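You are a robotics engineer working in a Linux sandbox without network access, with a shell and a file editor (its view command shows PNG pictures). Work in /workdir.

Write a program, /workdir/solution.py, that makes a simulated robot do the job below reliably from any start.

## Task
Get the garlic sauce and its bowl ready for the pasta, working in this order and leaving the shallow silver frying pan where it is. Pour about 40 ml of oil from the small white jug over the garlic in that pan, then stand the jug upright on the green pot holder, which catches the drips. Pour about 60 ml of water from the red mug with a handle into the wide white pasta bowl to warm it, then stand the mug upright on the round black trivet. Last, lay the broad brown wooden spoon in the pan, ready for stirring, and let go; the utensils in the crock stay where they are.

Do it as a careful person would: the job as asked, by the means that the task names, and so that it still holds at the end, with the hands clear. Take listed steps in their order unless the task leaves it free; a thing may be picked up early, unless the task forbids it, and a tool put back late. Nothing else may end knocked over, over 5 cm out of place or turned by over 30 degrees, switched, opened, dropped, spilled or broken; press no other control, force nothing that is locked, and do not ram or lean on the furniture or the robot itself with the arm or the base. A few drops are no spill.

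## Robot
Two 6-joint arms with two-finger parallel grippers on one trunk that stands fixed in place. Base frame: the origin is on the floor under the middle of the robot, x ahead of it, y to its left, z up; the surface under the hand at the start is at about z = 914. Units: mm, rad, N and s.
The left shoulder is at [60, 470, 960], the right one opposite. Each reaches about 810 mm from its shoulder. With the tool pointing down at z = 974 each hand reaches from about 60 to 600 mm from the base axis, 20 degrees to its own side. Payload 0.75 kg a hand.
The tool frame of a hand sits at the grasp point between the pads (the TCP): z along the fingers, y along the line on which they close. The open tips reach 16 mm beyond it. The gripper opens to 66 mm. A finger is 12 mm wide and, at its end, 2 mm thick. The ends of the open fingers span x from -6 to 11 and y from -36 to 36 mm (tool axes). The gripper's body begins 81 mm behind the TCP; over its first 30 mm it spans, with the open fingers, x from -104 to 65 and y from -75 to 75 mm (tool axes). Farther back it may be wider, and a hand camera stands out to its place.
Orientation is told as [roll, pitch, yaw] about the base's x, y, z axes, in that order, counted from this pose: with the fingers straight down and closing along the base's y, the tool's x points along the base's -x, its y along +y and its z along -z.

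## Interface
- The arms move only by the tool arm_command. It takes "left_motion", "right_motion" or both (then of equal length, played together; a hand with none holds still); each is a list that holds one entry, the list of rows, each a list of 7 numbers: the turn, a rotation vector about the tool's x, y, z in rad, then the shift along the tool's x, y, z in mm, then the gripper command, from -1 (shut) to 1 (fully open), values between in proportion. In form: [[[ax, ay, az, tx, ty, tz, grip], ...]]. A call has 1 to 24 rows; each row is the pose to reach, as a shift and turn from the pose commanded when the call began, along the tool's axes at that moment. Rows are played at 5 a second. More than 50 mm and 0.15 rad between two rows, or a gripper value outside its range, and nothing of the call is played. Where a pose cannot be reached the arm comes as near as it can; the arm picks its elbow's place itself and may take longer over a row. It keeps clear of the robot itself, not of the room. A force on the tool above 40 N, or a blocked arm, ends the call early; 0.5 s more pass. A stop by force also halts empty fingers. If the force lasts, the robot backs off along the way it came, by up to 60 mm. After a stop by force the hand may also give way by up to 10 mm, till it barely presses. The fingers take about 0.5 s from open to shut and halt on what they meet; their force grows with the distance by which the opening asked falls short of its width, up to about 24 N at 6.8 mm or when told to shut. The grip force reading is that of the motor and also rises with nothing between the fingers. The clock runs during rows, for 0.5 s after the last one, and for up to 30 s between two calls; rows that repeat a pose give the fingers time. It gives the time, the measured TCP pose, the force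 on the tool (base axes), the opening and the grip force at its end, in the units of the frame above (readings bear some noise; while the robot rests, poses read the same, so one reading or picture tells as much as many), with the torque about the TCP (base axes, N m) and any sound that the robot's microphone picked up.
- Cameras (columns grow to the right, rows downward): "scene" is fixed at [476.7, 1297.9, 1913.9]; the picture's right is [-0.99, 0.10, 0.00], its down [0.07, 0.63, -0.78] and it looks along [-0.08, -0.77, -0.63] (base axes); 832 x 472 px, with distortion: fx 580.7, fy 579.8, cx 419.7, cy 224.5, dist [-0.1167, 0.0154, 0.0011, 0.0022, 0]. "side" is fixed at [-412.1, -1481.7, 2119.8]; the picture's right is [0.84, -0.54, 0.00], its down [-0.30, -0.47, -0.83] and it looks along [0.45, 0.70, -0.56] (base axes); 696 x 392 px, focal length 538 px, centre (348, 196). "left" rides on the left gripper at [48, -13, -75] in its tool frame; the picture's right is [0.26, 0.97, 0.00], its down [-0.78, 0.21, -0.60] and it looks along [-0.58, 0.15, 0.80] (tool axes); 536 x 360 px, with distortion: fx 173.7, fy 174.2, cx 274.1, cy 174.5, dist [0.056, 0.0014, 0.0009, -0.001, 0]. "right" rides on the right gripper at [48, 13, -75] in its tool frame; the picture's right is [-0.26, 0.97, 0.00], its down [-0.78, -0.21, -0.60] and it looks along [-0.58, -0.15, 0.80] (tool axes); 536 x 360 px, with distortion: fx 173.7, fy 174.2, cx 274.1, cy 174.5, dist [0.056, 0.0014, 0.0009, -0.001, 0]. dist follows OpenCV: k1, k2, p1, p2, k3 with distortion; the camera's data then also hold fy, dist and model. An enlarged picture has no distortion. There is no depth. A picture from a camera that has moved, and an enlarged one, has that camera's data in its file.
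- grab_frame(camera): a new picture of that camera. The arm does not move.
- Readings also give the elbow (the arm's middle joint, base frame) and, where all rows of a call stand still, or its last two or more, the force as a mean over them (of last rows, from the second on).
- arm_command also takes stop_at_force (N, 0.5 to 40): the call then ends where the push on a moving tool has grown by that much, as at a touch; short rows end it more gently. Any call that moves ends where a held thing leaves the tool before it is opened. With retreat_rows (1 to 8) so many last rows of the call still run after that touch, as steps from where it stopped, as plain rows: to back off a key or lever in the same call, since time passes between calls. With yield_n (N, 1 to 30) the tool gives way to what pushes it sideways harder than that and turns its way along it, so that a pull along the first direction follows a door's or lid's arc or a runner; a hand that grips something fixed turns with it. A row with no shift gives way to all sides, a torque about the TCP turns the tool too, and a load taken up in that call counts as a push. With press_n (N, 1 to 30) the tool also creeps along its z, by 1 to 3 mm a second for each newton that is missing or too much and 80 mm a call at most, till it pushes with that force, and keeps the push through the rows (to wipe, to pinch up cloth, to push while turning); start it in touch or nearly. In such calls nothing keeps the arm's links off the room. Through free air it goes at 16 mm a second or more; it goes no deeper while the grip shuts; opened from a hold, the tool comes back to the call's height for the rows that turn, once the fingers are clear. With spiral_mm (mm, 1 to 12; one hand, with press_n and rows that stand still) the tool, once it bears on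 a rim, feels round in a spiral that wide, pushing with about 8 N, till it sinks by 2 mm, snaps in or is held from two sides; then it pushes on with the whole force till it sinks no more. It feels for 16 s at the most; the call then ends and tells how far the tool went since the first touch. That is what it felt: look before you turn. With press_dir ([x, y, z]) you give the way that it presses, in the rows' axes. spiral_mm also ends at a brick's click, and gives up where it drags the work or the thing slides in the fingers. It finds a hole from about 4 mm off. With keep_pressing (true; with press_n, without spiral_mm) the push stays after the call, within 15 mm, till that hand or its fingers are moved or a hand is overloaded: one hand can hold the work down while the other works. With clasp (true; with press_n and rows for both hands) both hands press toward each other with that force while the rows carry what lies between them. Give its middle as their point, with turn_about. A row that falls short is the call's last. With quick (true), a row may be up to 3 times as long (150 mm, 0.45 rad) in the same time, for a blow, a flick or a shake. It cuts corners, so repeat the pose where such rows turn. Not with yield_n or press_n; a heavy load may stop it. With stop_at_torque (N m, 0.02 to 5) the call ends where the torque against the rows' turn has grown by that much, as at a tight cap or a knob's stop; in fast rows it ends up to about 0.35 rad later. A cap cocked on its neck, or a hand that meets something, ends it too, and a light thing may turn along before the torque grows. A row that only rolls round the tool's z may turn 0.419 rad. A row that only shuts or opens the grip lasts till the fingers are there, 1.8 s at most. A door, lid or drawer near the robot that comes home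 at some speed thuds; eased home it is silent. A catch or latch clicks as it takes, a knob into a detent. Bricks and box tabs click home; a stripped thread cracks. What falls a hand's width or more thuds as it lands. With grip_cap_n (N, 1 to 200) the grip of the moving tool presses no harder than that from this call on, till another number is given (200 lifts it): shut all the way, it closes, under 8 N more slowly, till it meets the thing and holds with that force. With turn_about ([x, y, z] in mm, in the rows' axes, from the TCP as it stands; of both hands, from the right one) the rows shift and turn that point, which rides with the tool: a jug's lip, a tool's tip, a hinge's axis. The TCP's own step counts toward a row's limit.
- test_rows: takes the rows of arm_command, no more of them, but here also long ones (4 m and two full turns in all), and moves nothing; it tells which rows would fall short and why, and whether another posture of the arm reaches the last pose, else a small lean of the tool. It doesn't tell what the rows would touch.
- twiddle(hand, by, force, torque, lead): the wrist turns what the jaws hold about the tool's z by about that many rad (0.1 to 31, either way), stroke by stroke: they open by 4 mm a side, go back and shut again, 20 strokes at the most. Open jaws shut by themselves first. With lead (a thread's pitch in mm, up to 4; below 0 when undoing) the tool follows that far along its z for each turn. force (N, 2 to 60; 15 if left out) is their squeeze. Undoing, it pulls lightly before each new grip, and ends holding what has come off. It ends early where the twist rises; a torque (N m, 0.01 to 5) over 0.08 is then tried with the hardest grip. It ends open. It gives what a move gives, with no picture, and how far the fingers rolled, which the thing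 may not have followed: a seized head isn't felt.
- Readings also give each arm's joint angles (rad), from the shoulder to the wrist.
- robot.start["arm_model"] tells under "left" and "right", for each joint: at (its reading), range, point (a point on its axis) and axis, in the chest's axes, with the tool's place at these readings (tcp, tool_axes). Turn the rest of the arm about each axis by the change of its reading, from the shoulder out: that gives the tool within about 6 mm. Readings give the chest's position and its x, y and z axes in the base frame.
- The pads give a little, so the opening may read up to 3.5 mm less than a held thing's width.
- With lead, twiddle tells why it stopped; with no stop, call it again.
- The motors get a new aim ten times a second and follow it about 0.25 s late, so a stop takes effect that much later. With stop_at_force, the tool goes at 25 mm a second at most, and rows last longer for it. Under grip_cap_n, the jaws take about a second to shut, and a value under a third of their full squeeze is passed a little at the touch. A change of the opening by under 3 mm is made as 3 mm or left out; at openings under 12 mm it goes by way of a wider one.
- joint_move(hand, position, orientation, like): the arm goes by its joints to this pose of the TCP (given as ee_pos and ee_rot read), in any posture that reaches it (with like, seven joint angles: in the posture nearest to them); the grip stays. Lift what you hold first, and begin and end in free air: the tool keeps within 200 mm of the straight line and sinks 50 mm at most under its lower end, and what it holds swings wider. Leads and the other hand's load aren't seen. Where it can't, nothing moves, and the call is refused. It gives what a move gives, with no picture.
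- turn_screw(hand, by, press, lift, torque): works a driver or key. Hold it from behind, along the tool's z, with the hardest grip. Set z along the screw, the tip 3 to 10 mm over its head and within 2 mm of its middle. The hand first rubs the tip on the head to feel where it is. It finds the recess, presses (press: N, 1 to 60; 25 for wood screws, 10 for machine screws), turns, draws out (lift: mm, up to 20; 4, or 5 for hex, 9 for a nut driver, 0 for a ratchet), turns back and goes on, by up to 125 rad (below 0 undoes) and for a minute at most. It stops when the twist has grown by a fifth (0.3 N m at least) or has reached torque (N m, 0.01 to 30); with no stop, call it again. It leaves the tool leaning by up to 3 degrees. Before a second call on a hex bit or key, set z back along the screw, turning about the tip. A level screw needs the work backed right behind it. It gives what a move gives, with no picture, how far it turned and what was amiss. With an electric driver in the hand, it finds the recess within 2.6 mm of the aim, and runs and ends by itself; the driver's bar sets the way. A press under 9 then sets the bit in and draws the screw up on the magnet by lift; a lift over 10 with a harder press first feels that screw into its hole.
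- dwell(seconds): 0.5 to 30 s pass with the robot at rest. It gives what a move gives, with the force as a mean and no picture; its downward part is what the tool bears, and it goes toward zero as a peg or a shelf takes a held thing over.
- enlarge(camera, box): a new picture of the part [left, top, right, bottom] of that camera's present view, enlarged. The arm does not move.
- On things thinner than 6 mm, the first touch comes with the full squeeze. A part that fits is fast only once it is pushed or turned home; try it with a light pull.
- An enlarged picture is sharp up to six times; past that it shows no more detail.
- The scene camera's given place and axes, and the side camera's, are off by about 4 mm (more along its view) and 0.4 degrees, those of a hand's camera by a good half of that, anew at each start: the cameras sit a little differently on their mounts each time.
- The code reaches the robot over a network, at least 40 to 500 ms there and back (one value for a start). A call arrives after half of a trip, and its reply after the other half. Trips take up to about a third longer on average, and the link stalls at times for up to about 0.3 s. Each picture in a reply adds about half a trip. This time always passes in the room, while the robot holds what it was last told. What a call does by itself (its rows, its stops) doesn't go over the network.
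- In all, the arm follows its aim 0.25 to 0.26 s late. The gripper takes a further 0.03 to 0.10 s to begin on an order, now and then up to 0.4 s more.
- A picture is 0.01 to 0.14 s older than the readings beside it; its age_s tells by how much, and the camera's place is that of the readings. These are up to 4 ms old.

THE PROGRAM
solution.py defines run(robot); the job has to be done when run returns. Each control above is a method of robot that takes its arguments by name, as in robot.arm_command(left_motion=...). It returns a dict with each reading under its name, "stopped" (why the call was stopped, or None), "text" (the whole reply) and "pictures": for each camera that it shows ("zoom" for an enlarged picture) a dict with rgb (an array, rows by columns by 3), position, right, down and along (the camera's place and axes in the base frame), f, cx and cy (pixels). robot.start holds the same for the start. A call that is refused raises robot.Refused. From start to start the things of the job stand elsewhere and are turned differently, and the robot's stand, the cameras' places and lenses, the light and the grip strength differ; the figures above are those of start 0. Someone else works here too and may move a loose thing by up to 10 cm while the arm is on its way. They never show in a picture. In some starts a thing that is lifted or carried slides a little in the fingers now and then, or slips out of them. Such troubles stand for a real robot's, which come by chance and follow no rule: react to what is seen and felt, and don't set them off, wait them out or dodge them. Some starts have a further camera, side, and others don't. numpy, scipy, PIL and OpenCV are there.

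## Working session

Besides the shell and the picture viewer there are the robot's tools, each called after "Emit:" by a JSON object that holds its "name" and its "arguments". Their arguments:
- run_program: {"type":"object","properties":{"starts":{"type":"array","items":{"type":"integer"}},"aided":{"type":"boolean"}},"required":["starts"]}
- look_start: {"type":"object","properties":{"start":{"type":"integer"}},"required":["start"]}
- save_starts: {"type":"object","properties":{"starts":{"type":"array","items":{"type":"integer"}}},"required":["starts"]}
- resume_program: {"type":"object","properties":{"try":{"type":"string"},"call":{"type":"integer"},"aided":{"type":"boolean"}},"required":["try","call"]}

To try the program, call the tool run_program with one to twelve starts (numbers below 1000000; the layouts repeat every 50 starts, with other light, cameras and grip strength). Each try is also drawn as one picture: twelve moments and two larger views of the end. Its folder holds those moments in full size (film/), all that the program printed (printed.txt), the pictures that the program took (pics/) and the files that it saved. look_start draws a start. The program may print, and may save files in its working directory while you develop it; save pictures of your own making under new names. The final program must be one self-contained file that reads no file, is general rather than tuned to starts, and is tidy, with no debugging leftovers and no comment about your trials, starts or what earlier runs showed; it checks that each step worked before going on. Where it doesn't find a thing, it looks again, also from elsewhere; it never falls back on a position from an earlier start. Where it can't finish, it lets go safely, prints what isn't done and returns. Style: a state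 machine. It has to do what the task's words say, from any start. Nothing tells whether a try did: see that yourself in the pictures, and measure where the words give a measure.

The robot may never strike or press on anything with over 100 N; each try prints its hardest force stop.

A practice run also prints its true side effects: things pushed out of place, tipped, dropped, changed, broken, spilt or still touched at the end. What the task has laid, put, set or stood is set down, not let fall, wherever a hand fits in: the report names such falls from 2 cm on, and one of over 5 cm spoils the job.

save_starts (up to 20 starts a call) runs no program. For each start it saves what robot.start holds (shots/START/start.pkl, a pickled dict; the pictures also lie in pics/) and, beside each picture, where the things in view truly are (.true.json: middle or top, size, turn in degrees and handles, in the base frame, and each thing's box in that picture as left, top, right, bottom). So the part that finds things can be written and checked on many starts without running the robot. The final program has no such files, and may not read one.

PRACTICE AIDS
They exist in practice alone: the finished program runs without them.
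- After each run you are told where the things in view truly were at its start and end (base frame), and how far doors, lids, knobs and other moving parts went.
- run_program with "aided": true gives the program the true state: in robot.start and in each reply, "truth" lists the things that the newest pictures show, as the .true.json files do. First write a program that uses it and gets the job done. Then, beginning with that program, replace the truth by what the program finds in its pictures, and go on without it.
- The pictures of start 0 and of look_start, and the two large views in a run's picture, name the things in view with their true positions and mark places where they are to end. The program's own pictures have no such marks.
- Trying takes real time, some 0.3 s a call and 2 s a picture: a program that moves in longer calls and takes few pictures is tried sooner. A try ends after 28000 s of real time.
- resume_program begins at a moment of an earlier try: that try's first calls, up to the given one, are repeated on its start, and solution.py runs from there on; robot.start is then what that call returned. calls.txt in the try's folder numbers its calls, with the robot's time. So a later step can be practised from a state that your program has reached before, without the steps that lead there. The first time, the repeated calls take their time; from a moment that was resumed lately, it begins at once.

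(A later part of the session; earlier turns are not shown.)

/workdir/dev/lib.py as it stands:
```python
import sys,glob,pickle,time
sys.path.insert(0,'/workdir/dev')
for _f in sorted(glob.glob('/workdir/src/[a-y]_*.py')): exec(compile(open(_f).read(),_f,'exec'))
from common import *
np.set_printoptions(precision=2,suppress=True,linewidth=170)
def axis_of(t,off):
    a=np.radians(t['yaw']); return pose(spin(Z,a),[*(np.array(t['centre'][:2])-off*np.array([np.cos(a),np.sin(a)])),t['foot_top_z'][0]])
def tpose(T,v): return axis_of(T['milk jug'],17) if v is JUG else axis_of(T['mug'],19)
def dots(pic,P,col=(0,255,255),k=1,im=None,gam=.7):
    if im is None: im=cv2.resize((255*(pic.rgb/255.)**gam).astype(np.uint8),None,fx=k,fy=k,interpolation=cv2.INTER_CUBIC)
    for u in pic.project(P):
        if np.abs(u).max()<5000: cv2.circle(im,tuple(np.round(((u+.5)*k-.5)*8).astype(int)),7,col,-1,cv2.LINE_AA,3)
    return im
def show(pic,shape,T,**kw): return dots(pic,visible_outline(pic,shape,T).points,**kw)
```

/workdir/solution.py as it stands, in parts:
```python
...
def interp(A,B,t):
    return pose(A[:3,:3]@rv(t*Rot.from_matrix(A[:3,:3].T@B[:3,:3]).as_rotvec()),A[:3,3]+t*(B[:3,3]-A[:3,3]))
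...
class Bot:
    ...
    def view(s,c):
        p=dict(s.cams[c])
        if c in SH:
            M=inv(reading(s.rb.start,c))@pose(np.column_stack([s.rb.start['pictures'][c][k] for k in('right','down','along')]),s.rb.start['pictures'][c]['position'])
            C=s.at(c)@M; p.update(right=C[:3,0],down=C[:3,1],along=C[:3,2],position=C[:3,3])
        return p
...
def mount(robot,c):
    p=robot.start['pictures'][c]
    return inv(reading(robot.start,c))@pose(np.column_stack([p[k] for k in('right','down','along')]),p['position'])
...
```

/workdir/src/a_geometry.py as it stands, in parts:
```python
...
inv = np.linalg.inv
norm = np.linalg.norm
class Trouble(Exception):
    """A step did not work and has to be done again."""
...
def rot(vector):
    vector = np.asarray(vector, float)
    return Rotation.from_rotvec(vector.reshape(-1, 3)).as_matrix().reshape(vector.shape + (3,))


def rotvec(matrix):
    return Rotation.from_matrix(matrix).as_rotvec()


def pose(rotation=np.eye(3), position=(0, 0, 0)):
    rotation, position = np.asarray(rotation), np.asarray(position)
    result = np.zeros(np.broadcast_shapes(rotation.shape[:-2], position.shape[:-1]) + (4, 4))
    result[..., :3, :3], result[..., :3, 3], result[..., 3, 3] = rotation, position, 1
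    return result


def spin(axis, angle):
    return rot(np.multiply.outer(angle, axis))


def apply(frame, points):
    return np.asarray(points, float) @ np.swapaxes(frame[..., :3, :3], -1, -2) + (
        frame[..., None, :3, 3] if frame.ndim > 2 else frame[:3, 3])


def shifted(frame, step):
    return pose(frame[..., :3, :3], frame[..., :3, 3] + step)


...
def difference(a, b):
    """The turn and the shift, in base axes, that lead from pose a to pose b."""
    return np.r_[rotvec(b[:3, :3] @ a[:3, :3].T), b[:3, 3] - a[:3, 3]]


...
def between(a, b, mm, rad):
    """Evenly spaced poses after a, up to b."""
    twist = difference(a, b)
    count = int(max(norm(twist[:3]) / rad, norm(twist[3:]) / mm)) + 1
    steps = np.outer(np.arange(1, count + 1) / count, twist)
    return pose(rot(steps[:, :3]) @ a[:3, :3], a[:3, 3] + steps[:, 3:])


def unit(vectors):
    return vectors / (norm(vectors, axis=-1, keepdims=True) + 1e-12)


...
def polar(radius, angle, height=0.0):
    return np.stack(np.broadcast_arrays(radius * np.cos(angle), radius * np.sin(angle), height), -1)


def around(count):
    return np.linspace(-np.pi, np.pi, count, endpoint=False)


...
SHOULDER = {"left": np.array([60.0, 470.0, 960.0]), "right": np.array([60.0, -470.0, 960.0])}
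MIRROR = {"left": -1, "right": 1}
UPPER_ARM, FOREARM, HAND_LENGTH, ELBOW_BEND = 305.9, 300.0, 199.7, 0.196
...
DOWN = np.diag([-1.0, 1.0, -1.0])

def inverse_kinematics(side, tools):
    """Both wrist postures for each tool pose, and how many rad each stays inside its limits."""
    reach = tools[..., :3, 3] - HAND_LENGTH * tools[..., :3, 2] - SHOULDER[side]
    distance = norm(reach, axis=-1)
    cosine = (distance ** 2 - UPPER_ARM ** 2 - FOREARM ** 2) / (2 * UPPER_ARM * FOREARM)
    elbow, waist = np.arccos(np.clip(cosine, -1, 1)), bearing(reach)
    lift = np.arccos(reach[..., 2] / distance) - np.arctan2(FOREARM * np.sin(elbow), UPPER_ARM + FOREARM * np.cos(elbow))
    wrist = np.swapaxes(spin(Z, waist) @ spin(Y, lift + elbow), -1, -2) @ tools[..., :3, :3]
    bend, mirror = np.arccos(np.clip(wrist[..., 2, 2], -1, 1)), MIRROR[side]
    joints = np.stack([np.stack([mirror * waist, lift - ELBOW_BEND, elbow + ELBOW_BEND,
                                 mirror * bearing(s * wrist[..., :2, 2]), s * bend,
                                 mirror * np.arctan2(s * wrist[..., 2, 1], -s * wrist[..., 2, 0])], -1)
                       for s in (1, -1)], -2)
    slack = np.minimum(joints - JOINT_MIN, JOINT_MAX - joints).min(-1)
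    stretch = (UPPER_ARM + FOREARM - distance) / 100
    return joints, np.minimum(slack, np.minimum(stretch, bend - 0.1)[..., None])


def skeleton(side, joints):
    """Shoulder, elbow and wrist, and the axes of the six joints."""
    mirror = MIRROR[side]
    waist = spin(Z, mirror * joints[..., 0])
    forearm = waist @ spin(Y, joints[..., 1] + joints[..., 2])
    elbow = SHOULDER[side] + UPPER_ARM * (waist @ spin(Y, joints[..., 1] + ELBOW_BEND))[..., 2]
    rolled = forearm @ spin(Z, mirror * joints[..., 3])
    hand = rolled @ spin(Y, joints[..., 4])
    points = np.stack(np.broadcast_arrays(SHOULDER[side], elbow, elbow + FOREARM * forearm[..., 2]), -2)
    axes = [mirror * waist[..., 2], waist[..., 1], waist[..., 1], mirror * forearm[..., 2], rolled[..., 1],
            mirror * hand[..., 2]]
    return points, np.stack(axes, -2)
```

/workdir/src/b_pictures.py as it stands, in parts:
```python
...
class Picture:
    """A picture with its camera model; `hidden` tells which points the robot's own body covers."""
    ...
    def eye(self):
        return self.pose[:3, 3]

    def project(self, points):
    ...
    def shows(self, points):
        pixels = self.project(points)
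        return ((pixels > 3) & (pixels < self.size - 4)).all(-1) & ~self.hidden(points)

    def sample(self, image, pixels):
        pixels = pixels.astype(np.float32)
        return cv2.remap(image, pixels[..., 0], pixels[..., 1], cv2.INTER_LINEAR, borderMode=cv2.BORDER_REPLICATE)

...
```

View /workdir/viz/a.png

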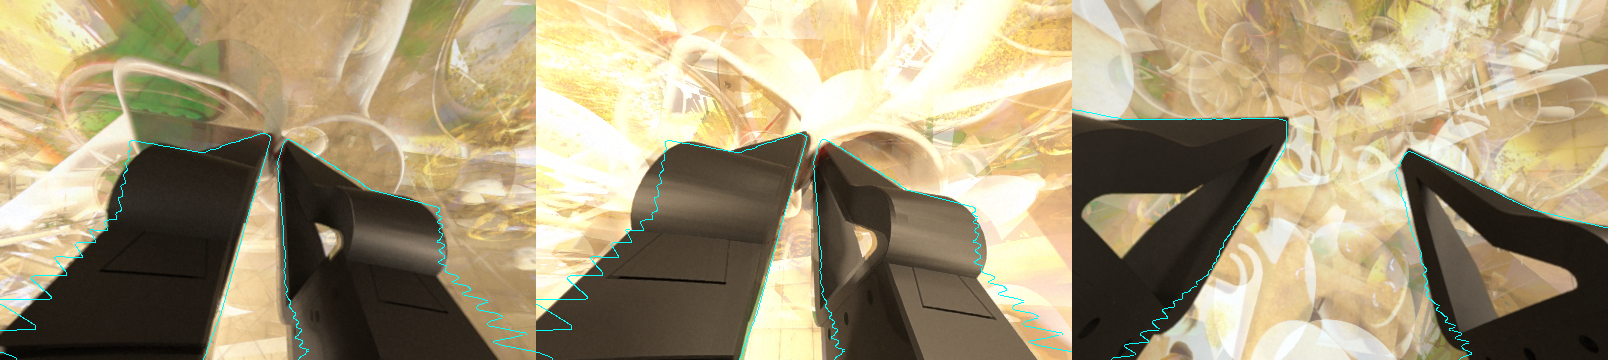

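```bash
cd /workdir/src; python3 - <<'E'
s=open('a_geometry.py').read()
i=s.index('def skeleton')
s=s[:i]+'''def forward_kinematics(side, joints):
    """The tool pose, and the places of shoulder, elbow and wrist."""
    q, mirror = np.moveaxis(joints, -1, 0), MIRROR[side]
    waist = spin(Z, mirror * q[0])
    forearm = waist @ spin(Y, q[1] + q[2])
    hand = forearm @ spin(Z, mirror * q[3]) @ spin(Y, q[4]) @ spin(Z, mirror * q[5])
    elbow = SHOULDER[side] + UPPER_ARM * (waist @ spin(Y, q[1] + ELBOW_BEND))[..., 2]
    wrist = elbow + FOREARM * forearm[..., 2]
    return pose(hand, wrist + HAND_LENGTH * hand[..., 2]), np.stack(np.broadcast_arrays(SHOULDER[side], elbow, wrist), -2)


def behind_fingers(points, eye, gap):
    """Which points the fingers cover for the hand's camera; all in tool axes."""
    depths, knots = np.arange(-72, 16.1, 2), [-72, -56, -44, -36, 16]
    width, inner, outer = (np.interp(depths, knots, sizes) for sizes in
                           ([28, 26, 27.5, 23.5, 9.5], [7, 5.5, 5, 4.5, -0.5], [34, 34, 34, 25, 9]))
    rays = (points - eye)[..., None, :]
    share = (depths - eye[2]) / np.maximum(rays[..., 2], 1e-3)
    x, y = abs(eye[0] + share * rays[..., 0]), abs(eye[1] + share * rays[..., 1]) - gap / 2
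    return ((share < 1.05) & (x < width) & (y > inner) & (y < outer)).any(-1)


'''
s=s.replace('''def inverse_kinematics(side, tools):
    """Both wrist postures for each tool pose, and how many rad each stays inside its limits."""''','''def inverse_kinematics(side, tools, offsets):
    """The joint readings of both wrist postures for each tool pose, and how many rad they have to spare."""''')
s=s.replace('''for s in (1, -1)], -2)
    slack''','''for s in (1, -1)], -2) - offsets
    slack''')
s=s.replace('''    stretch = (UPPER_ARM + FOREARM - distance) / 100
    return joints, np.minimum(slack, np.minimum(stretch, bend - 0.1)[..., None])''','''    stretch = np.where(cosine < 1, elbow - offsets[2] - 0.15, 1 - cosine - 0.15)
    return joints, np.minimum(slack, np.minimum(stretch, bend - 0.1)[..., None])''')
open('a_geometry.py','w').write(s)

s=open('b_pictures.py').read()
s+='''def straight_lines(picture):
    """The straight edges in a picture: the rays to their ends, in camera axes, and their lengths."""
    grid = np.stack(np.meshgrid(*(np.arange(0, n, 0.5) for n in picture.size)), -1)

    def rays(pixels):
        return np.insert((pixels - picture.centre) / picture.focal, 2, 1, axis=-1)

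    grey = (255 * (picture.rgb.mean(2) / 255) ** 0.6).astype(np.uint8)
    straightened = picture.sample(grey, picture.project(apply(picture.pose, 2000 * rays(grid))))
    found = cv2.createLineSegmentDetector(cv2.LSD_REFINE_STD, 0.6, 0.7, 1.0).detect(straightened)[0]
    ends = np.zeros((0, 2, 2)) if found is None else found.reshape(-1, 2, 2) / 2
    lengths = norm(ends[:, 0] - ends[:, 1], axis=1)
    keep = (lengths > 10) & picture.shows(apply(picture.pose, 2000 * rays(ends.mean(1))))
    return unit(rays(ends[keep])), lengths[keep]


def line_errors(lines, orientations):
    """For each camera orientation, the angle by which each line misses the nearest of the room's three directions."""
    normals, middles = (unit(v) @ np.swapaxes(orientations, -1, -2) for v in (np.cross(lines[:, 0], lines[:, 1]), lines.sum(1)))
    errors = normals / np.sqrt(np.maximum(1 - middles ** 2, 0.04))
    return np.take_along_axis(errors, abs(errors).argmin(-1)[..., None], -1)[..., 0]


'''
open('b_pictures.py','w').write(s)
E
cat > e_arm.py <<'E'
# ---------------------------------------------------------------- arms

class Link:
    """The robot and its newest readings."""

    def __init__(self, robot):
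        self.robot, self.readings = robot, robot.start

    def move(self, control, **arguments):
        self.readings = getattr(self.robot, control)(**arguments)
        return self.readings.get("stopped")

    def picture(self, camera, box=None):
        reply = self.robot.grab_frame(camera=camera) if box is None else self.robot.enlarge(camera=camera, box=box)
        return Picture(reply["pictures"][camera if box is None else "zoom"])


def box_around(picture, points, margin):
    pixels = picture.project(points)
    corners = np.clip([pixels.min(0) - margin, pixels.max(0) + margin], [[0, 0], [20, 20]], [picture.size - 20, picture.size])
    return corners.astype(int).ravel().tolist()


class Arm:
    """One arm, commanded in true poses. The joints read wrong by constant offsets, which it learns from pictures."""
    ERROR_SPREAD = np.r_[[0.05] * 6, [0.008] * 3, [3.0] * 3, [4.0] * 3]    # joints, tool turn, tool shift, base shift

    def __init__(self, link, side):
        self.link, self.side, self.grip = link, side, 1.0
        self.errors, self.sightings, self.line_views = np.zeros(15), [], []
        self.view = Picture(link.readings["pictures"][side])
        self.command, self.sag = self.read_pose, np.zeros(6)
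        self.mount = inv(self.read_pose) @ self.view.pose

    @property
    def read_pose(self):
        angles, position = (self.link.readings[f"{self.side}_ee_{key}"] for key in ("rot", "pos"))
        return pose(Rotation.from_euler("xyz", angles).as_matrix() @ DOWN, position)

    @property
    def joints(self):
        coarse = np.delete(np.array(self.link.readings[f"{self.side}_joint angles"], float), 2)
        exact = inverse_kinematics(self.side, self.read_pose, np.zeros(6))[0]
        nearest = exact[abs(exact - coarse).max(1).argmin()]
        return nearest if abs(nearest - coarse).max() < 0.03 else coarse

    @property
    def gap(self):
        return self.link.readings[f"{self.side}_finger_gap"]

    @property
    def tool(self):
        return self.tool_at(self.joints)

    def tool_at(self, joints, errors=None):
        errors = self.errors if errors is None else errors
        tool = forward_kinematics(self.side, joints + errors[..., :6])[0] @ pose(rot(errors[..., 6:9]), errors[..., 9:12])
        return shifted(tool, errors[..., 12:])

    def postures(self, tools):
        ideal = shifted(tools, -self.errors[12:]) @ inv(pose(rot(self.errors[6:9]), self.errors[9:12]))
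        return inverse_kinematics(self.side, ideal, self.errors[:6])

    def joints_for(self, tools):
        """Joint readings and their slack for tool poses, with the wrist bent the way it is now."""
        joints, slack = self.postures(tools)
        branch = int(self.joints[4] + self.errors[4] < 0)
        return joints[..., branch, :], slack[..., branch]

    # learning the errors

    def sight(self, picture, seen, known, doubt):
        """Learn from a frame that lies at `known` and showed at `seen` in this picture."""
        self.sightings.append((self.joints, self.mount @ inv(picture.pose) @ seen, known, np.asarray(doubt, float)))
        self.fit_errors(0.0)

    def sight_lines(self, picture):
        lines, lengths = straight_lines(picture)
        self.line_views.append((self.joints, lines, np.hypot(0.006, 1.2 / lengths ** 1.5)))

    def search_errors(self):
        """Find the offsets that make the room's edges run along its three directions in all views."""
        random = np.random.default_rng(0)
        trials = random.normal(size=(4000, 15)) * self.ERROR_SPREAD
        for blur in (0.04, 0.025, 0.015, 0.01, 0.005):
            score = -1.5 * ((trials / self.ERROR_SPREAD) ** 2).sum(1)
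            for joints, lines, spread in self.line_views:
                misses = line_errors(lines, (self.tool_at(joints, trials) @ self.mount)[:, :3, :3])
                score += (np.exp(-0.5 * misses ** 2 / (spread ** 2 + blur ** 2)) / np.sqrt(spread / 0.02)).sum(1)
            best = trials[np.argsort(-score)[:30]]
            trials = np.vstack([best, np.repeat(best, 30, 0) + random.normal(size=(900, 15)) * self.ERROR_SPREAD * blur * 10])
        self.errors = np.r_[best[0, :9], np.zeros(6)]
        self.fit_errors(0.0)

    def fit_errors(self, unused):
        def residuals(scaled):
            errors = scaled * self.ERROR_SPREAD
            parts = [scaled]
            for joints, lines, spread in self.line_views:
                tool = self.tool_at(joints, errors)
                misses = line_errors(lines, (tool @ self.mount)[:3, :3]) / spread
                parts += [0.4 * misses / np.sqrt(1 + misses ** 2 / 2), (tool - self.tool_at(joints, 0 * errors))[:3, 3] / 20]
            for joints, in_tool, known, doubt in self.sightings:
                misses = difference(self.tool_at(joints, errors) @ in_tool, known) / doubt
                parts.append(misses / np.sqrt(1 + (misses ** 2).sum() / 25))
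            return np.concatenate(parts)

        self.errors = least_squares(residuals, self.errors / self.ERROR_SPREAD, max_nfev=25).x * self.ERROR_SPREAD

    # pictures

    def picture(self, points=None):
        """A picture from the hand at its true pose; with points, an enlarged one around them."""
        tool, gap = self.tool, self.gap
        self.view.pose = tool @ self.mount
        picture = self.link.picture(self.side, None if points is None else box_around(self.view, points, 14))
        picture.pose = tool @ inv(self.read_pose) @ picture.pose
        picture.hidden = lambda p: behind_fingers(apply(inv(tool), p), self.mount[:3, 3], gap)
        return picture

    # motion

    def swing(self, joints):
        """Go by the joints to a posture, through free air."""
        self.command, self.sag = forward_kinematics(self.side, joints)[0], np.zeros(6)
        angles = Rotation.from_matrix(self.command[:3, :3] @ DOWN).as_euler("xyz")
        try:
            stopped = self.link.move("joint_move", hand=self.side, position=self.command[:3, 3].tolist(),
                                     orientation=angles.tolist(), like=np.insert(joints, 2, 0).tolist())
        except self.link.robot.Refused as refusal:
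            stopped = str(refusal)
        if stopped:
            self.command = self.read_pose
            raise Trouble(f"the {self.side} arm did not get through: {stopped}")

    def play(self, commands, **options):
        """Play commanded poses as rows. Returns why the arm stopped early, if it did."""
        rows, last = [], self.command
        for command in commands:
            rows += list(between(last, command, 48, 0.145))
            last = command
        for first in range(0, len(rows), 24):
            steps = inv(self.command) @ np.array(rows[first:first + 24])
            motion = np.column_stack([rotvec(steps[:, :3, :3]), steps[:, :3, 3], np.full(len(steps), self.grip)])
            stopped = self.link.move("arm_command", **{f"{self.side}_motion": [motion.tolist()]}, **options)
            if stopped:
                self.command, self.sag = self.read_pose, np.zeros(6)
                return stopped
            self.command = self.command @ steps[-1]
        return None

    def follow(self, tools, **options):
        """Lead the tool through true poses, one a row."""
        joints, slack = self.joints_for(np.asarray(tools))
        if slack.min() < -0.05 or abs(np.diff(np.vstack([self.joints, joints]), axis=0)).max() > 1.0:
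            raise Trouble(f"the way is out of the {self.side} arm's reach")
        return self.play(forward_kinematics(self.side, joints + self.sag)[0], **options)

    def go(self, tools, mm=25, rad=0.1):
        """Straight moves through true poses, which must not be stopped."""
        way = [self.tool]
        for tool in np.reshape(tools, (-1, 4, 4)):
            way += list(between(way[-1], tool, mm, rad))
        stopped = self.follow(way[1:])
        if stopped:
            raise Trouble(f"the {self.side} arm was stopped: {stopped}")

    def settle(self, tool, mm=1.5, rad=0.01, tries=4):
        """Make up for the sag of the soft joints until the tool rests at the pose."""
        for _ in range(tries):
            miss = difference(self.tool, tool)
            if norm(miss[3:]) < mm and norm(miss[:3]) < rad:
                break
            self.sag = np.clip(self.sag + 0.8 * (self.joints_for(tool)[0] - self.joints), -0.15, 0.15)
            stopped = self.follow([tool] * 2)
            if stopped:
                raise Trouble(f"the {self.side} arm was stopped: {stopped}")

    def set_grip(self, opening, rows=3):
        self.grip = float(np.clip(opening / 33 - 1, -1, 1))
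        return self.play([self.command] * rows)


E
cat > /workdir/dev/hook.py <<'E'

# ---- development hook
import pickle as _pk, time as _time
np.set_printoptions(precision=2,suppress=True,linewidth=170)
LOG=[]; STATE={'tag':'','truth':None,'arms':{}}
_pic0=Link.picture; _move0=Link.move
def _pic(self,camera,box=None):
    reply = self.robot.grab_frame(camera=camera) if box is None else self.robot.enlarge(camera=camera, box=box)
    d=dict(reply["pictures"][camera if box is None else "zoom"]); p=Picture(d)
    d['rgb']=cv2.imencode('.png',d['rgb'])[1]
    LOG.append(dict(tag=STATE['tag'],camera=camera,zoom=box is not None,pic=d,truth=reply.get('truth'),read={k:v for k,v in self.readings.items() if k not in('pictures','truth','text')},errors={s:a.errors.copy() for s,a in STATE['arms'].items()},mount={s:a.mount for s,a in STATE['arms'].items()}))
    p.index=len(LOG)-1
    return p
Link.picture=_pic
_init0=Arm.__init__
def _init(self,link,side): _init0(self,link,side); STATE['arms'][side]=self
Arm.__init__=_init
def dump(): _pk.dump(LOG,open('log.pkl','wb'))
def truth_of(link): 
    return {t['name']:t for t in link.robot.dwell(seconds=.5)['truth']}
def axis_of(t,off):
    a=np.radians(t['yaw']); return pose(spin(Z,a),[*(np.array(t['centre'][:2])-off*np.array([np.cos(a),np.sin(a)])),t['foot_top_z'][0]])
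E
cat > /workdir/dev/e5.py <<'E'
PARK=np.array([-1.5,-0.6,1.7,0,1.7,0])
VIEWS=np.array([[0.1,-0.45,1.55,0,1.4,0],[0.75,-0.3,1.35,0.6,1.75,1.3],[0.65,-0.3,1.35,-0.6,1.75,-1.5],[0.5,-0.45,1.6,0.1,1.1,2.9],[0.9,-0.25,1.45,-0.3,1.0,-2.6]])
def run(robot):
    link=Link(robot); arms={s:Arm(link,s) for s in SHOULDER}
    for s,a in arms.items():
        for q in VIEWS:
            a.swing(q); STATE['tag']='cal'; a.picture()
        a.swing(PARK)
    T=truth_of(link)
    for c in ('scene','side'):
        STATE['tag']='wide'; p=link.picture(c); T.update({t['name']:t for t in LOG[-1]['truth']})
        for n,off in (('milk jug',17),('mug',19)):
            if n in T:
                STATE['tag']=n; O=axis_of(T[n],off); link.picture(c,box_around(p,apply(O,np.vstack([polar(80,around(8),z) for z in (10,100)])),0))
    dump()
E
cat > /workdir/dev/mk.sh <<'E'
#!/bin/sh
cd /workdir; cat src/[a-y]_*.py dev/hook.py dev/$1 > solution.py; python3 -c "import ast;ast.parse(open('solution.py').read())"
E
chmod +x /workdir/dev/mk.sh; /workdir/dev/mk.sh e5.py; cd /workdir/dev; python3 - <<'E'
from lib import *
exec(open('e5.py').read())
for s in SHOULDER:
  for q in [PARK,*VIEWS]:
    T,P=forward_kinematics(s,q); print(s,T[:3,3],T[:3,2],P[1],P[2], inverse_kinematics(s,T,np.zeros(6))[1])
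E
```

```text
left [  75.14  683.47 1189.19] [ 0.02  0.33 -0.94] [  51.49  350.05 1241.27] [  70.41  616.74 1377.35] [ 0.5  -0.09]
left [ 368.46  439.05 1232.18] [ 0.6  -0.06 -0.8 ] [ -16.48  477.67 1256.09] [ 249.54  450.98 1392.16] [ 0.8  -0.09]
left [ 187.99  199.12 1255.13] [-0.2  -0.58 -0.79] [  36.76  491.65 1264.25] [ 227.17  314.27 1413.52] [0.45 0.08]
left [ 348.69  389.91 1255.13] [ 0.53  0.29 -0.79] [  34.72  489.22 1264.25] [ 241.88  331.73 1413.52] [0.45 0.08]
left [ 360.37  285.66 1254.  ] [ 0.64 -0.45 -0.62] [  -7.46  506.85 1256.09] [ 232.85  375.57 1378.63] [0.15 0.01]
left [ 361.12  170.43 1263.63] [ 0.69 -0.47 -0.55] [  49.74  482.93 1265.45] [ 223.55  263.91 1374.16] [0.45 0.21]
right [  75.14 -683.47 1189.19] [ 0.02 -0.33 -0.94] [  51.49 -350.05 1241.27] [  70.41 -616.74 1377.35] [ 0.5  -0.09]
right [ 368.46 -439.05 1232.18] [ 0.6   0.06 -0.8 ] [ -16.48 -477.67 1256.09] [ 249.54 -450.98 1392.16] [ 0.8  -0.09]
right [ 187.99 -199.12 1255.13] [-0.2   0.58 -0.79] [  36.76 -491.65 1264.25] [ 227.17 -314.27 1413.52] [0.45 0.08]
right [ 348.69 -389.91 1255.13] [ 0.53 -0.29 -0.79] [  34.72 -489.22 1264.25] [ 241.88 -331.73 1413.52] [0.45 0.08]
right [ 360.37 -285.66 1254.  ] [ 0.64  0.45 -0.62] [  -7.46 -506.85 1256.09] [ 232.85 -375.57 1378.63] [0.15 0.01]
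right [ 361.12 -170.43 1263.63] [ 0.69  0.47 -0.55] [  49.74 -482.93 1265.45] [ 223.55 -263.91 1374.16] [0.45 0.21]
```

Emit:
{"name": "run_program", "arguments": {"starts": [52,55,56,59,60,71,73,74,80,83], "aided": true}}

```text
start 52: the program ran to its end; ended at 41 s after 29 calls; force stops 0; side effects: none; picture: runs/010_start52/film.png
truly, at the start (base frame, mm): milk jug middle [548.0, 123.0, 964.0], turned 178.0 degrees; frying pan middle [579.0, -242.0, 978.0], turned -118.0 degrees; pot holder middle [560.0, 280.0, 920.0], turned -90.0 degrees; mug middle [711.0, 120.0, 961.0], turned 13.0 degrees; pasta bowl middle [559.0, 560.0, 936.0], turned -108.0 degrees; trivet middle [760.0, 280.0, 923.0], turned -90.0 degrees; wooden spoon middle [738.0, -544.0, 943.0], turned -90.0 degrees; front right burner knob middle [453.0, -569.0, 838.0], turned to 0.0 degrees (shut 0.0, open 165.0); oven knob middle [453.0, -367.0, 838.0], turned to 0.0 degrees (shut 0.0, open 265.0); back right burner knob middle [453.0, -669.0, 838.0], turned to 0.0 degrees (shut 0.0, open 165.0); burner grate middle [622.0, -588.0, 922.0], turned -90.0 degrees
truly, at the end (base frame, mm): milk jug middle [548.0, 123.0, 964.0], turned 178.0 degrees; frying pan middle [579.0, -242.0, 978.0], turned -118.0 degrees; pot holder middle [560.0, 280.0, 920.0], turned -90.0 degrees; mug middle [711.0, 120.0, 961.0], turned 13.0 degrees; pasta bowl middle [559.0, 560.0, 936.0], turned -108.0 degrees; trivet middle [760.0, 280.0, 923.0], turned -90.0 degrees; wooden spoon middle [738.0, -544.0, 943.0], turned -90.0 degrees
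truly, parts that move: front right burner knob turns from 0 (shut) to 165 (open) degrees: 0 at the start, 0 to 0 on the way, 0 at the end; oven knob turns from 0 (shut) to 265 (open) degrees: 0 at the start, 0 to 0 on the way, 0 at the end; back right burner knob turns from 0 (shut) to 165 (open) degrees: 0 at the start, 0 to 0 on the way, 0 at the end; front left burner knob turns from 0 (shut) to 165 (open) degrees: 0 at the start, 0 to 0 on the way, 0 at the end; back left burner knob turns from 0 (shut) to 165 (open) degrees: 0 at the start, 0 to 0 on the way, 0 at the end

start 55: the program ran to its end; ended at 39 s after 29 calls; force stops 0; side effects: none; picture: runs/010_start55/film.png
truly, at the start (base frame, mm): milk jug middle [404.0, 170.0, 964.0], turned 160.0 degrees; frying pan middle [429.0, -192.0, 978.0], turned -118.0 degrees; pot holder middle [410.0, 330.0, 920.0], turned -90.0 degrees; mug middle [530.0, 152.0, 961.0], turned -90.0 degrees; pasta bowl middle [416.0, 565.0, 936.0], turned 1.0 degrees; trivet middle [610.0, 330.0, 923.0], turned -90.0 degrees; wooden spoon middle [588.0, -494.0, 943.0], turned -90.0 degrees; burner grate middle [472.0, -538.0, 922.0], turned -90.0 degrees; front right burner knob middle [303.0, -519.0, 838.0], turned to 0.0 degrees (shut 0.0, open 165.0); back right burner knob middle [303.0, -619.0, 838.0], turned to 0.0 degrees (shut 0.0, open 165.0); oven knob middle [303.0, -317.0, 838.0], turned to 0.0 degrees (shut 0.0, open 265.0); back left burner knob middle [303.0, -15.0, 838.0], turned to 0.0 degrees (shut 0.0, open 165.0); stock pot lid middle [699.0, -538.0, 1094.0], turned 0.0 degrees; burner grate middle [472.0, -100.0, 922.0], turned -90.0 degrees; stock pot middle [699.0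, -538.0, 1003.0], turned 0.0 degrees
truly, at the end (base frame, mm): milk jug middle [404.0, 170.0, 964.0], turned 160.0 degrees; frying pan middle [429.0, -192.0, 978.0], turned -118.0 degrees; pot holder middle [410.0, 330.0, 920.0], turned -90.0 degrees; mug middle [530.0, 152.0, 961.0], turned -90.0 degrees; pasta bowl middle [416.0, 565.0, 936.0], turned 1.0 degrees; trivet middle [610.0, 330.0, 923.0], turned -90.0 degrees; wooden spoon middle [588.0, -494.0, 943.0], turned -90.0 degrees; back right burner knob middle [303.0, -619.0, 838.0], turned to 0.0 degrees (shut 0.0, open 165.0)
truly, parts that move: front right burner knob turns from 0 (shut) to 165 (open) degrees: 0 at the start, 0 to 0 on the way, 0 at the end; back right burner knob turns from 0 (shut) to 165 (open) degrees: 0 at the start, 0 to 0 on the way, 0 at the end; oven knob turns from 0 (shut) to 265 (open) degrees: 0 at the start, 0 to 0 on the way, 0 at the end; back left burner knob turns from 0 (shut) to 165 (open) degrees: 0 at the start, 0 to 0 on the way, 0 at the end; front left burner knob turns from 0 (shut) to 165 (open) degrees: 0 at the start, 0 to 0 on the way, 0 at the end

start 56: the program ran to its end; ended at 45 s after 29 calls; force stops 0; side effects: none; picture: runs/010_start56/film.png
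truly, at the start (base frame, mm): milk jug middle [346.0, 163.0, 964.0], turned 168.0 degrees; frying pan middle [429.0, -192.0, 978.0], turned -118.0 degrees; pot holder middle [410.0, 330.0, 920.0], turned -90.0 degrees; mug middle [514.0, 158.0, 961.0], turned 92.0 degrees; pasta bowl middle [396.0, 633.0, 936.0], turned 93.0 degrees; trivet middle [610.0, 330.0, 923.0], turned -90.0 degrees; wooden spoon middle [588.0, -494.0, 943.0], turned -90.0 degrees; burner grate middle [472.0, -538.0, 922.0], turned -90.0 degrees; front right burner knob middle [303.0, -519.0, 838.0], turned to 0.0 degrees (shut 0.0, open 165.0); back right burner knob middle [303.0, -619.0, 838.0], turned to 0.0 degrees (shut 0.0, open 165.0); oven knob middle [303.0, -317.0, 838.0], turned to 0.0 degrees (shut 0.0, open 265.0); stock pot lid middle [699.0, -538.0, 1094.0], turned 0.0 degrees; back left burner knob middle [303.0, -15.0, 838.0], turned to 0.0 degrees (shut 0.0, open 165.0); stock pot middle [699.0, -538.0, 1003.0], turned 0.0 degrees
truly, at the end (base frame, mm): milk jug middle [346.0, 163.0, 964.0], turned 168.0 degrees; frying pan middle [429.0, -192.0, 978.0], turned -118.0 degrees; pot holder middle [410.0, 330.0, 920.0], turned -90.0 degrees; mug middle [514.0, 158.0, 961.0], turned 92.0 degrees; pasta bowl middle [396.0, 633.0, 936.0], turned 93.0 degrees; trivet middle [610.0, 330.0, 923.0], turned -90.0 degrees; wooden spoon middle [588.0, -494.0, 943.0], turned -90.0 degrees; front right burner knob middle [303.0, -519.0, 838.0], turned to 0.0 degrees (shut 0.0, open 165.0)
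truly, parts that move: front right burner knob turns from 0 (shut) to 165 (open) degrees: 0 at the start, 0 to 0 on the way, 0 at the end; back right burner knob turns from 0 (shut) to 165 (open) degrees: 0 at the start, 0 to 0 on the way, 0 at the end; oven knob turns from 0 (shut) to 265 (open) degrees: 0 at the start, 0 to 0 on the way, 0 at the end; back left burner knob turns from 0 (shut) to 165 (open) degrees: 0 at the start, 0 to 0 on the way, 0 at the end; front left burner knob turns from 0 (shut) to 165 (open) degrees: 0 at the start, 0 to 0 on the way, 0 at the end; hood light knob turns from 0 (shut) to 90 (open) degrees: 90 at the start, 90 to 90 on the way, 90 at the end

start 59: the program ran to its end; ended at 49 s after 29 calls; force stops 0; side effects: none; picture: runs/010_start59/film.png
truly, at the start (base frame, mm): milk jug middle [353.0, 206.0, 964.0], turned -21.0 degrees; frying pan middle [379.0, -142.0, 978.0], turned -118.0 degrees; pot holder middle [360.0, 380.0, 920.0], turned -90.0 degrees; mug middle [554.0, 222.0, 961.0], turned -3.0 degrees; pasta bowl middle [367.0, 651.0, 936.0], turned 163.0 degrees; trivet middle [560.0, 380.0, 923.0], turned -90.0 degrees; wooden spoon middle [538.0, -444.0, 943.0], turned -90.0 degrees; burner grate middle [422.0, -488.0, 922.0], turned -90.0 degrees; front right burner knob middle [253.0, -469.0, 838.0], turned to 0.0 degrees (shut 0.0, open 165.0); back right burner knob middle [253.0, -569.0, 838.0], turned to 0.0 degrees (shut 0.0, open 165.0); stock pot lid middle [649.0, -488.0, 1094.0], turned 0.0 degrees; oven knob middle [253.0, -267.0, 838.0], turned to 0.0 degrees (shut 0.0, open 265.0); stock pot middle [649.0, -488.0, 1003.0], turned 0.0 degrees; burner grate middle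 [646.0, -488.0, 922.0], turned 90.0 degrees; back left burner knob middle [253.0, 35.0, 838.0], turned to 0.0 degrees (shut 0.0, open 165.0); burner grate middle [422.0, -50.0, 922.0], turned -90.0 degrees
truly, at the end (base frame, mm): milk jug middle [353.0, 206.0, 964.0], turned -21.0 degrees; frying pan middle [379.0, -142.0, 978.0], turned -118.0 degrees; pot holder middle [360.0, 380.0, 920.0], turned -90.0 degrees; mug middle [554.0, 222.0, 961.0], turned -3.0 degrees; pasta bowl middle [367.0, 651.0, 936.0], turned 163.0 degrees; trivet middle [560.0, 380.0, 923.0], turned -90.0 degrees; wooden spoon middle [538.0, -444.0, 943.0], turned -90.0 degrees
truly, parts that move: front right burner knob turns from 0 (shut) to 165 (open) degrees: 0 at the start, 0 to 0 on the way, 0 at the end; back right burner knob turns from 0 (shut) to 165 (open) degrees: 0 at the start, 0 to 0 on the way, 0 at the end; oven knob turns from 0 (shut) to 265 (open) degrees: 0 at the start, 0 to 0 on the way, 0 at the end; back left burner knob turns from 0 (shut) to 165 (open) degrees: 0 at the start, 0 to 0 on the way, 0 at the end; front left burner knob turns from 0 (shut) to 165 (open) degrees: 0 at the start, 0 to 0 on the way, 0 at the end

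start 60: the program ran to its end; ended at 52 s after 29 calls; force stops 0; side effects: none; picture: runs/010_start60/film.png
truly, at the start (base frame, mm): milk jug middle [410.0, 145.0, 964.0], turned 14.0 degrees; frying pan middle [379.0, -192.0, 978.0], turned -118.0 degrees; pot holder middle [354.0, 317.0, 920.0], turned 2.0 degrees; mug middle [532.0, 164.0, 961.0], turned -94.0 degrees; pasta bowl middle [364.0, 609.0, 936.0], turned 158.0 degrees; trivet middle [560.0, 330.0, 923.0], turned -90.0 degrees; wooden spoon middle [538.0, -494.0, 943.0], turned -90.0 degrees; burner grate middle [422.0, -538.0, 922.0], turned -90.0 degrees; front right burner knob middle [253.0, -519.0, 838.0], turned to 0.0 degrees (shut 0.0, open 165.0); back right burner knob middle [253.0, -619.0, 838.0], turned to 0.0 degrees (shut 0.0, open 165.0); oven knob middle [253.0, -317.0, 838.0], turned to 0.0 degrees (shut 0.0, open 265.0); stock pot lid middle [649.0, -538.0, 1094.0], turned 0.0 degrees; stock pot middle [649.0, -538.0, 1003.0], turned 0.0 degrees; back left burner knob middle [253.0, -15.0, 838.0], turned to 0.0 degrees (shut 0.0, open 165.0); burner grate middle [646.0, -538.0, 922.0], turned 90.0 degrees; spoon rest middle [661.0, -348.0, 930.0], turned -1.0 degrees
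truly, at the end (base frame, mm): milk jug middle [410.0, 145.0, 964.0], turned 14.0 degrees; frying pan middle [379.0, -192.0, 978.0], turned -118.0 degrees; pot holder middle [354.0, 317.0, 920.0], turned 2.0 degrees; mug middle [532.0, 164.0, 961.0], turned -94.0 degrees; pasta bowl middle [364.0, 609.0, 936.0], turned 158.0 degrees; trivet middle [560.0, 330.0, 923.0], turned -90.0 degrees; wooden spoon middle [538.0, -494.0, 943.0], turned -90.0 degrees; front right burner knob middle [253.0, -519.0, 838.0], turned to 0.0 degrees (shut 0.0, open 165.0)
truly, parts that move: front right burner knob turns from 0 (shut) to 165 (open) degrees: 0 at the start, 0 to 0 on the way, 0 at the end; back right burner knob turns from 0 (shut) to 165 (open) degrees: 0 at the start, 0 to 0 on the way, 0 at the end; oven knob turns from 0 (shut) to 265 (open) degrees: 0 at the start, 0 to 0 on the way, 0 at the end; back left burner knob turns from 0 (shut) to 165 (open) degrees: 0 at the start, 0 to 0 on the way, 0 at the end; front left burner knob turns from 0 (shut) to 165 (open) degrees: 0 at the start, 0 to 0 on the way, 0 at the end

start 71: the program ran to its end; ended at 53 s after 29 calls; force stops 0; side effects: none; picture: runs/010_start71/film.png
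truly, at the start (base frame, mm): milk jug middle [423.0, 221.0, 964.0], turned -1.0 degrees; frying pan middle [479.0, -142.0, 978.0], turned -118.0 degrees; pot holder middle [460.0, 380.0, 920.0], turned -90.0 degrees; mug middle [580.0, 202.0, 961.0], turned -90.0 degrees; pasta bowl middle [494.0, 621.0, 936.0], turned 176.0 degrees; trivet middle [660.0, 380.0, 923.0], turned -90.0 degrees; wooden spoon middle [638.0, -444.0, 943.0], turned -90.0 degrees; burner grate middle [522.0, -488.0, 922.0], turned -90.0 degrees; front right burner knob middle [353.0, -469.0, 838.0], turned to 0.0 degrees (shut 0.0, open 165.0); back right burner knob middle [353.0, -569.0, 838.0], turned to 0.0 degrees (shut 0.0, open 165.0); oven knob middle [353.0, -267.0, 838.0], turned to 0.0 degrees (shut 0.0, open 265.0); back left burner knob middle [353.0, 35.0, 838.0], turned to 0.0 degrees (shut 0.0, open 165.0)
truly, at the end (base frame, mm): milk jug middle [423.0, 221.0, 964.0], turned -1.0 degrees; frying pan middle [479.0, -142.0, 978.0], turned -118.0 degrees; pot holder middle [460.0, 380.0, 920.0], turned -90.0 degrees; mug middle [580.0, 202.0, 961.0], turned -90.0 degrees; pasta bowl middle [494.0, 621.0, 936.0], turned 176.0 degrees; trivet middle [660.0, 380.0, 923.0], turned -90.0 degrees; wooden spoon middle [638.0, -444.0, 943.0], turned -90.0 degrees; back right burner knob middle [353.0, -569.0, 838.0], turned to 0.0 degrees (shut 0.0, open 165.0)
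truly, parts that move: front right burner knob turns from 0 (shut) to 165 (open) degrees: 0 at the start, 0 to 0 on the way, 0 at the end; back right burner knob turns from 0 (shut) to 165 (open) degrees: 0 at the start, 0 to 0 on the way, 0 at the end; oven knob turns from 0 (shut) to 265 (open) degrees: 0 at the start, 0 to 0 on the way, 0 at the end; back left burner knob turns from 0 (shut) to 165 (open) degrees: 0 at the start, 0 to 0 on the way, 0 at the end; front left burner knob turns from 0 (shut) to 165 (open) degrees: 0 at the start, 0 to 0 on the way, 0 at the end

start 73: the program ran to its end; ended at 39 s after 29 calls; force stops 0; side effects: none; picture: runs/010_start73/film.png
truly, at the start (base frame, mm): milk jug middle [352.0, 159.0, 964.0], turned -151.0 degrees; frying pan middle [429.0, -192.0, 978.0], turned -118.0 degrees; pot holder middle [410.0, 330.0, 920.0], turned -90.0 degrees; mug middle [571.0, 153.0, 961.0], turned -167.0 degrees; pasta bowl middle [417.0, 673.0, 936.0], turned -170.0 degrees; trivet middle [610.0, 330.0, 923.0], turned -90.0 degrees; wooden spoon middle [588.0, -494.0, 943.0], turned -90.0 degrees; burner grate middle [472.0, -538.0, 922.0], turned -90.0 degrees; front right burner knob middle [303.0, -519.0, 838.0], turned to 0.0 degrees (shut 0.0, open 165.0); back right burner knob middle [303.0, -619.0, 838.0], turned to 0.0 degrees (shut 0.0, open 165.0); oven knob middle [303.0, -317.0, 838.0], turned to 0.0 degrees (shut 0.0, open 265.0); stock pot lid middle [699.0, -538.0, 1094.0], turned 0.0 degrees; back left burner knob middle [303.0, -15.0, 838.0], turned to 0.0 degrees (shut 0.0, open 165.0); stock pot middle [699.0, -538.0, 1003.0], turned 0.0 degrees
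truly, at the end (base frame, mm): milk jug middle [352.0, 159.0, 964.0], turned -151.0 degrees; frying pan middle [429.0, -192.0, 978.0], turned -118.0 degrees; pot holder middle [410.0, 330.0, 920.0], turned -90.0 degrees; mug middle [571.0, 153.0, 961.0], turned -167.0 degrees; pasta bowl middle [417.0, 673.0, 936.0], turned -170.0 degrees; trivet middle [610.0, 330.0, 923.0], turned -90.0 degrees; wooden spoon middle [588.0, -494.0, 943.0], turned -90.0 degrees; back right burner knob middle [303.0, -619.0, 838.0], turned to 0.0 degrees (shut 0.0, open 165.0); front right burner knob middle [303.0, -519.0, 838.0], turned to 0.0 degrees (shut 0.0, open 165.0)
truly, parts that move: front right burner knob turns from 0 (shut) to 165 (open) degrees: 0 at the start, 0 to 0 on the way, 0 at the end; back right burner knob turns from 0 (shut) to 165 (open) degrees: 0 at the start, 0 to 0 on the way, 0 at the end; oven knob turns from 0 (shut) to 265 (open) degrees: 0 at the start, 0 to 0 on the way, 0 at the end; back left burner knob turns from 0 (shut) to 165 (open) degrees: 0 at the start, 0 to 0 on the way, 0 at the end; front left burner knob turns from 0 (shut) to 165 (open) degrees: 0 at the start, 0 to 0 on the way, 0 at the end

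start 74: the program ran to its end; ended at 47 s after 29 calls; force stops 0; side effects: none; picture: runs/010_start74/film.png
truly, at the start (base frame, mm): milk jug middle [377.0, 7.0, 964.0], turned -92.0 degrees; frying pan middle [479.0, -342.0, 978.0], turned -118.0 degrees; pot holder middle [460.0, 180.0, 920.0], turned -90.0 degrees; mug middle [584.0, 18.0, 961.0], turned -1.0 degrees; pasta bowl middle [468.0, 450.0, 936.0], turned 2.0 degrees; trivet middle [660.0, 180.0, 923.0], turned -90.0 degrees; wooden spoon middle [638.0, -644.0, 943.0], turned -90.0 degrees; back left burner knob middle [353.0, -165.0, 838.0], turned to 0.0 degrees (shut 0.0, open 165.0); front left burner knob middle [353.0, -265.0, 838.0], turned to 0.0 degrees (shut 0.0, open 165.0); burner grate middle [522.0, -250.0, 922.0], turned -90.0 degrees
truly, at the end (base frame, mm): milk jug middle [377.0, 7.0, 964.0], turned -92.0 degrees; frying pan middle [479.0, -342.0, 978.0], turned -118.0 degrees; pot holder middle [460.0, 180.0, 920.0], turned -90.0 degrees; mug middle [584.0, 18.0, 961.0], turned -1.0 degrees; pasta bowl middle [468.0, 450.0, 936.0], turned 2.0 degrees; trivet middle [660.0, 180.0, 923.0], turned -90.0 degrees; wooden spoon middle [638.0, -644.0, 943.0], turned -90.0 degrees; front right burner knob middle [353.0, -669.0, 838.0], turned to 0.0 degrees (shut 0.0, open 165.0); back right burner knob middle [353.0, -769.0, 838.0], turned to 0.0 degrees (shut 0.0, open 165.0)
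truly, parts that move: back left burner knob turns from 0 (shut) to 165 (open) degrees: 0 at the start, 0 to 0 on the way, 0 at the end; front left burner knob turns from 0 (shut) to 165 (open) degrees: 0 at the start, 0 to 0 on the way, 0 at the end; oven knob turns from 0 (shut) to 265 (open) degrees: 0 at the start, 0 to 0 on the way, 0 at the end; front right burner knob turns from 0 (shut) to 165 (open) degrees: 0 at the start, 0 to 0 on the way, 0 at the end; back right burner knob turns from 0 (shut) to 165 (open) degrees: 0 at the start, 0 to 0 on the way, 0 at the end

start 80: the program ran to its end; ended at 40 s after 29 calls; force stops 0; side effects: none; picture: runs/010_start80/film.png
truly, at the start (base frame, mm): milk jug middle [460.0, 78.0, 964.0], turned 178.0 degrees; frying pan middle [529.0, -292.0, 978.0], turned -118.0 degrees; pot holder middle [510.0, 230.0, 920.0], turned -90.0 degrees; mug middle [656.0, 61.0, 961.0], turned -80.0 degrees; pasta bowl middle [538.0, 500.0, 936.0], turned -170.0 degrees; trivet middle [710.0, 230.0, 923.0], turned -90.0 degrees; wooden spoon middle [688.0, -594.0, 943.0], turned -90.0 degrees; oven knob middle [403.0, -417.0, 838.0], turned to 0.0 degrees (shut 0.0, open 265.0); front right burner knob middle [403.0, -619.0, 838.0], turned to 0.0 degrees (shut 0.0, open 165.0); burner grate middle [572.0, -638.0, 922.0], turned -90.0 degrees; back right burner knob middle [403.0, -719.0, 838.0], turned to 0.0 degrees (shut 0.0, open 165.0); front left burner knob middle [403.0, -215.0, 838.0], turned to 0.0 degrees (shut 0.0, open 165.0); burner grate middle [572.0, -200.0, 922.0], turned -90.0 degrees
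truly, at the end (base frame, mm): milk jug middle [460.0, 78.0, 964.0], turned 178.0 degrees; frying pan middle [529.0, -292.0, 978.0], turned -118.0 degrees; pot holder middle [510.0, 230.0, 920.0], turned -90.0 degrees; mug middle [656.0, 61.0, 961.0], turned -80.0 degrees; pasta bowl middle [538.0, 500.0, 936.0], turned -170.0 degrees; trivet middle [710.0, 230.0, 923.0], turned -90.0 degrees; wooden spoon middle [688.0, -594.0, 943.0], turned -90.0 degrees
truly, parts that move: oven knob turns from 0 (shut) to 265 (open) degrees: 0 at the start, 0 to 0 on the way, 0 at the end; front right burner knob turns from 0 (shut) to 165 (open) degrees: 0 at the start, 0 to 0 on the way, 0 at the end; back right burner knob turns from 0 (shut) to 165 (open) degrees: 0 at the start, 0 to 0 on the way, 0 at the end; front left burner knob turns from 0 (shut) to 165 (open) degrees: 0 at the start, 0 to 0 on the way, 0 at the end; back left burner knob turns from 0 (shut) to 165 (open) degrees: 0 at the start, 0 to 0 on the way, 0 at the end

start 83: the program ran to its end; ended at 40 s after 29 calls; force stops 0; side effects: none; picture: runs/010_start83/film.png
truly, at the start (base frame, mm): milk jug middle [334.0, 99.0, 964.0], turned 12.0 degrees; frying pan middle [379.0, -242.0, 978.0], turned -118.0 degrees; pot holder middle [360.0, 280.0, 920.0], turned -90.0 degrees; mug middle [536.0, 101.0, 961.0], turned -20.0 degrees; pasta bowl middle [382.0, 562.0, 936.0], turned -84.0 degrees; trivet middle [560.0, 280.0, 923.0], turned -90.0 degrees; wooden spoon middle [538.0, -544.0, 943.0], turned -90.0 degrees; burner grate middle [422.0, -588.0, 922.0], turned -90.0 degrees; oven knob middle [253.0, -367.0, 838.0], turned to 0.0 degrees (shut 0.0, open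 265.0); front right burner knob middle [253.0, -569.0, 838.0], turned to 0.0 degrees (shut 0.0, open 165.0); stock pot lid middle [649.0, -588.0, 1094.0], turned 0.0 degrees; back right burner knob middle [253.0, -669.0, 838.0], turned to 0.0 degrees (shut 0.0, open 165.0); back left burner knob middle [253.0, -65.0, 838.0], turned to 0.0 degrees (shut 0.0, open 165.0); stock pot middle [649.0, -588.0, 1003.0], turned 0.0 degrees; burner grate middle [422.0, -150.0, 922.0], turned -90.0 degrees; spoon rest middle [661.0, -398.0, 930.0], turned -1.0 degrees
truly, at the end (base frame, mm): milk jug middle [334.0, 99.0, 964.0], turned 12.0 degrees; frying pan middle [379.0, -242.0, 978.0], turned -118.0 degrees; pot holder middle [360.0, 280.0, 920.0], turned -90.0 degrees; mug middle [536.0, 101.0, 961.0], turned -20.0 degrees; pasta bowl middle [382.0, 562.0, 936.0], turned -84.0 degrees; trivet middle [560.0, 280.0, 923.0], turned -90.0 degrees; wooden spoon middle [538.0, -544.0, 943.0], turned -90.0 degrees; burner grate middle [422.0, -588.0, 922.0], turned -90.0 degrees
truly, parts that move: oven knob turns from 0 (shut) to 265 (open) degrees: 0 at the start, 0 to 0 on the way, 0 at the end; front right burner knob turns from 0 (shut) to 165 (open) degrees: 0 at the start, 0 to 0 on the way, 0 at the end; back right burner knob turns from 0 (shut) to 165 (open) degrees: 0 at the start, 0 to 0 on the way, 0 at the end; back left burner knob turns from 0 (shut) to 165 (open) degrees: 0 at the start, 0 to 0 on the way, 0 at the end; front left burner knob turns from 0 (shut) to 165 (open) degrees: 0 at the start, 0 to 0 on the way, 0 at the end
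```

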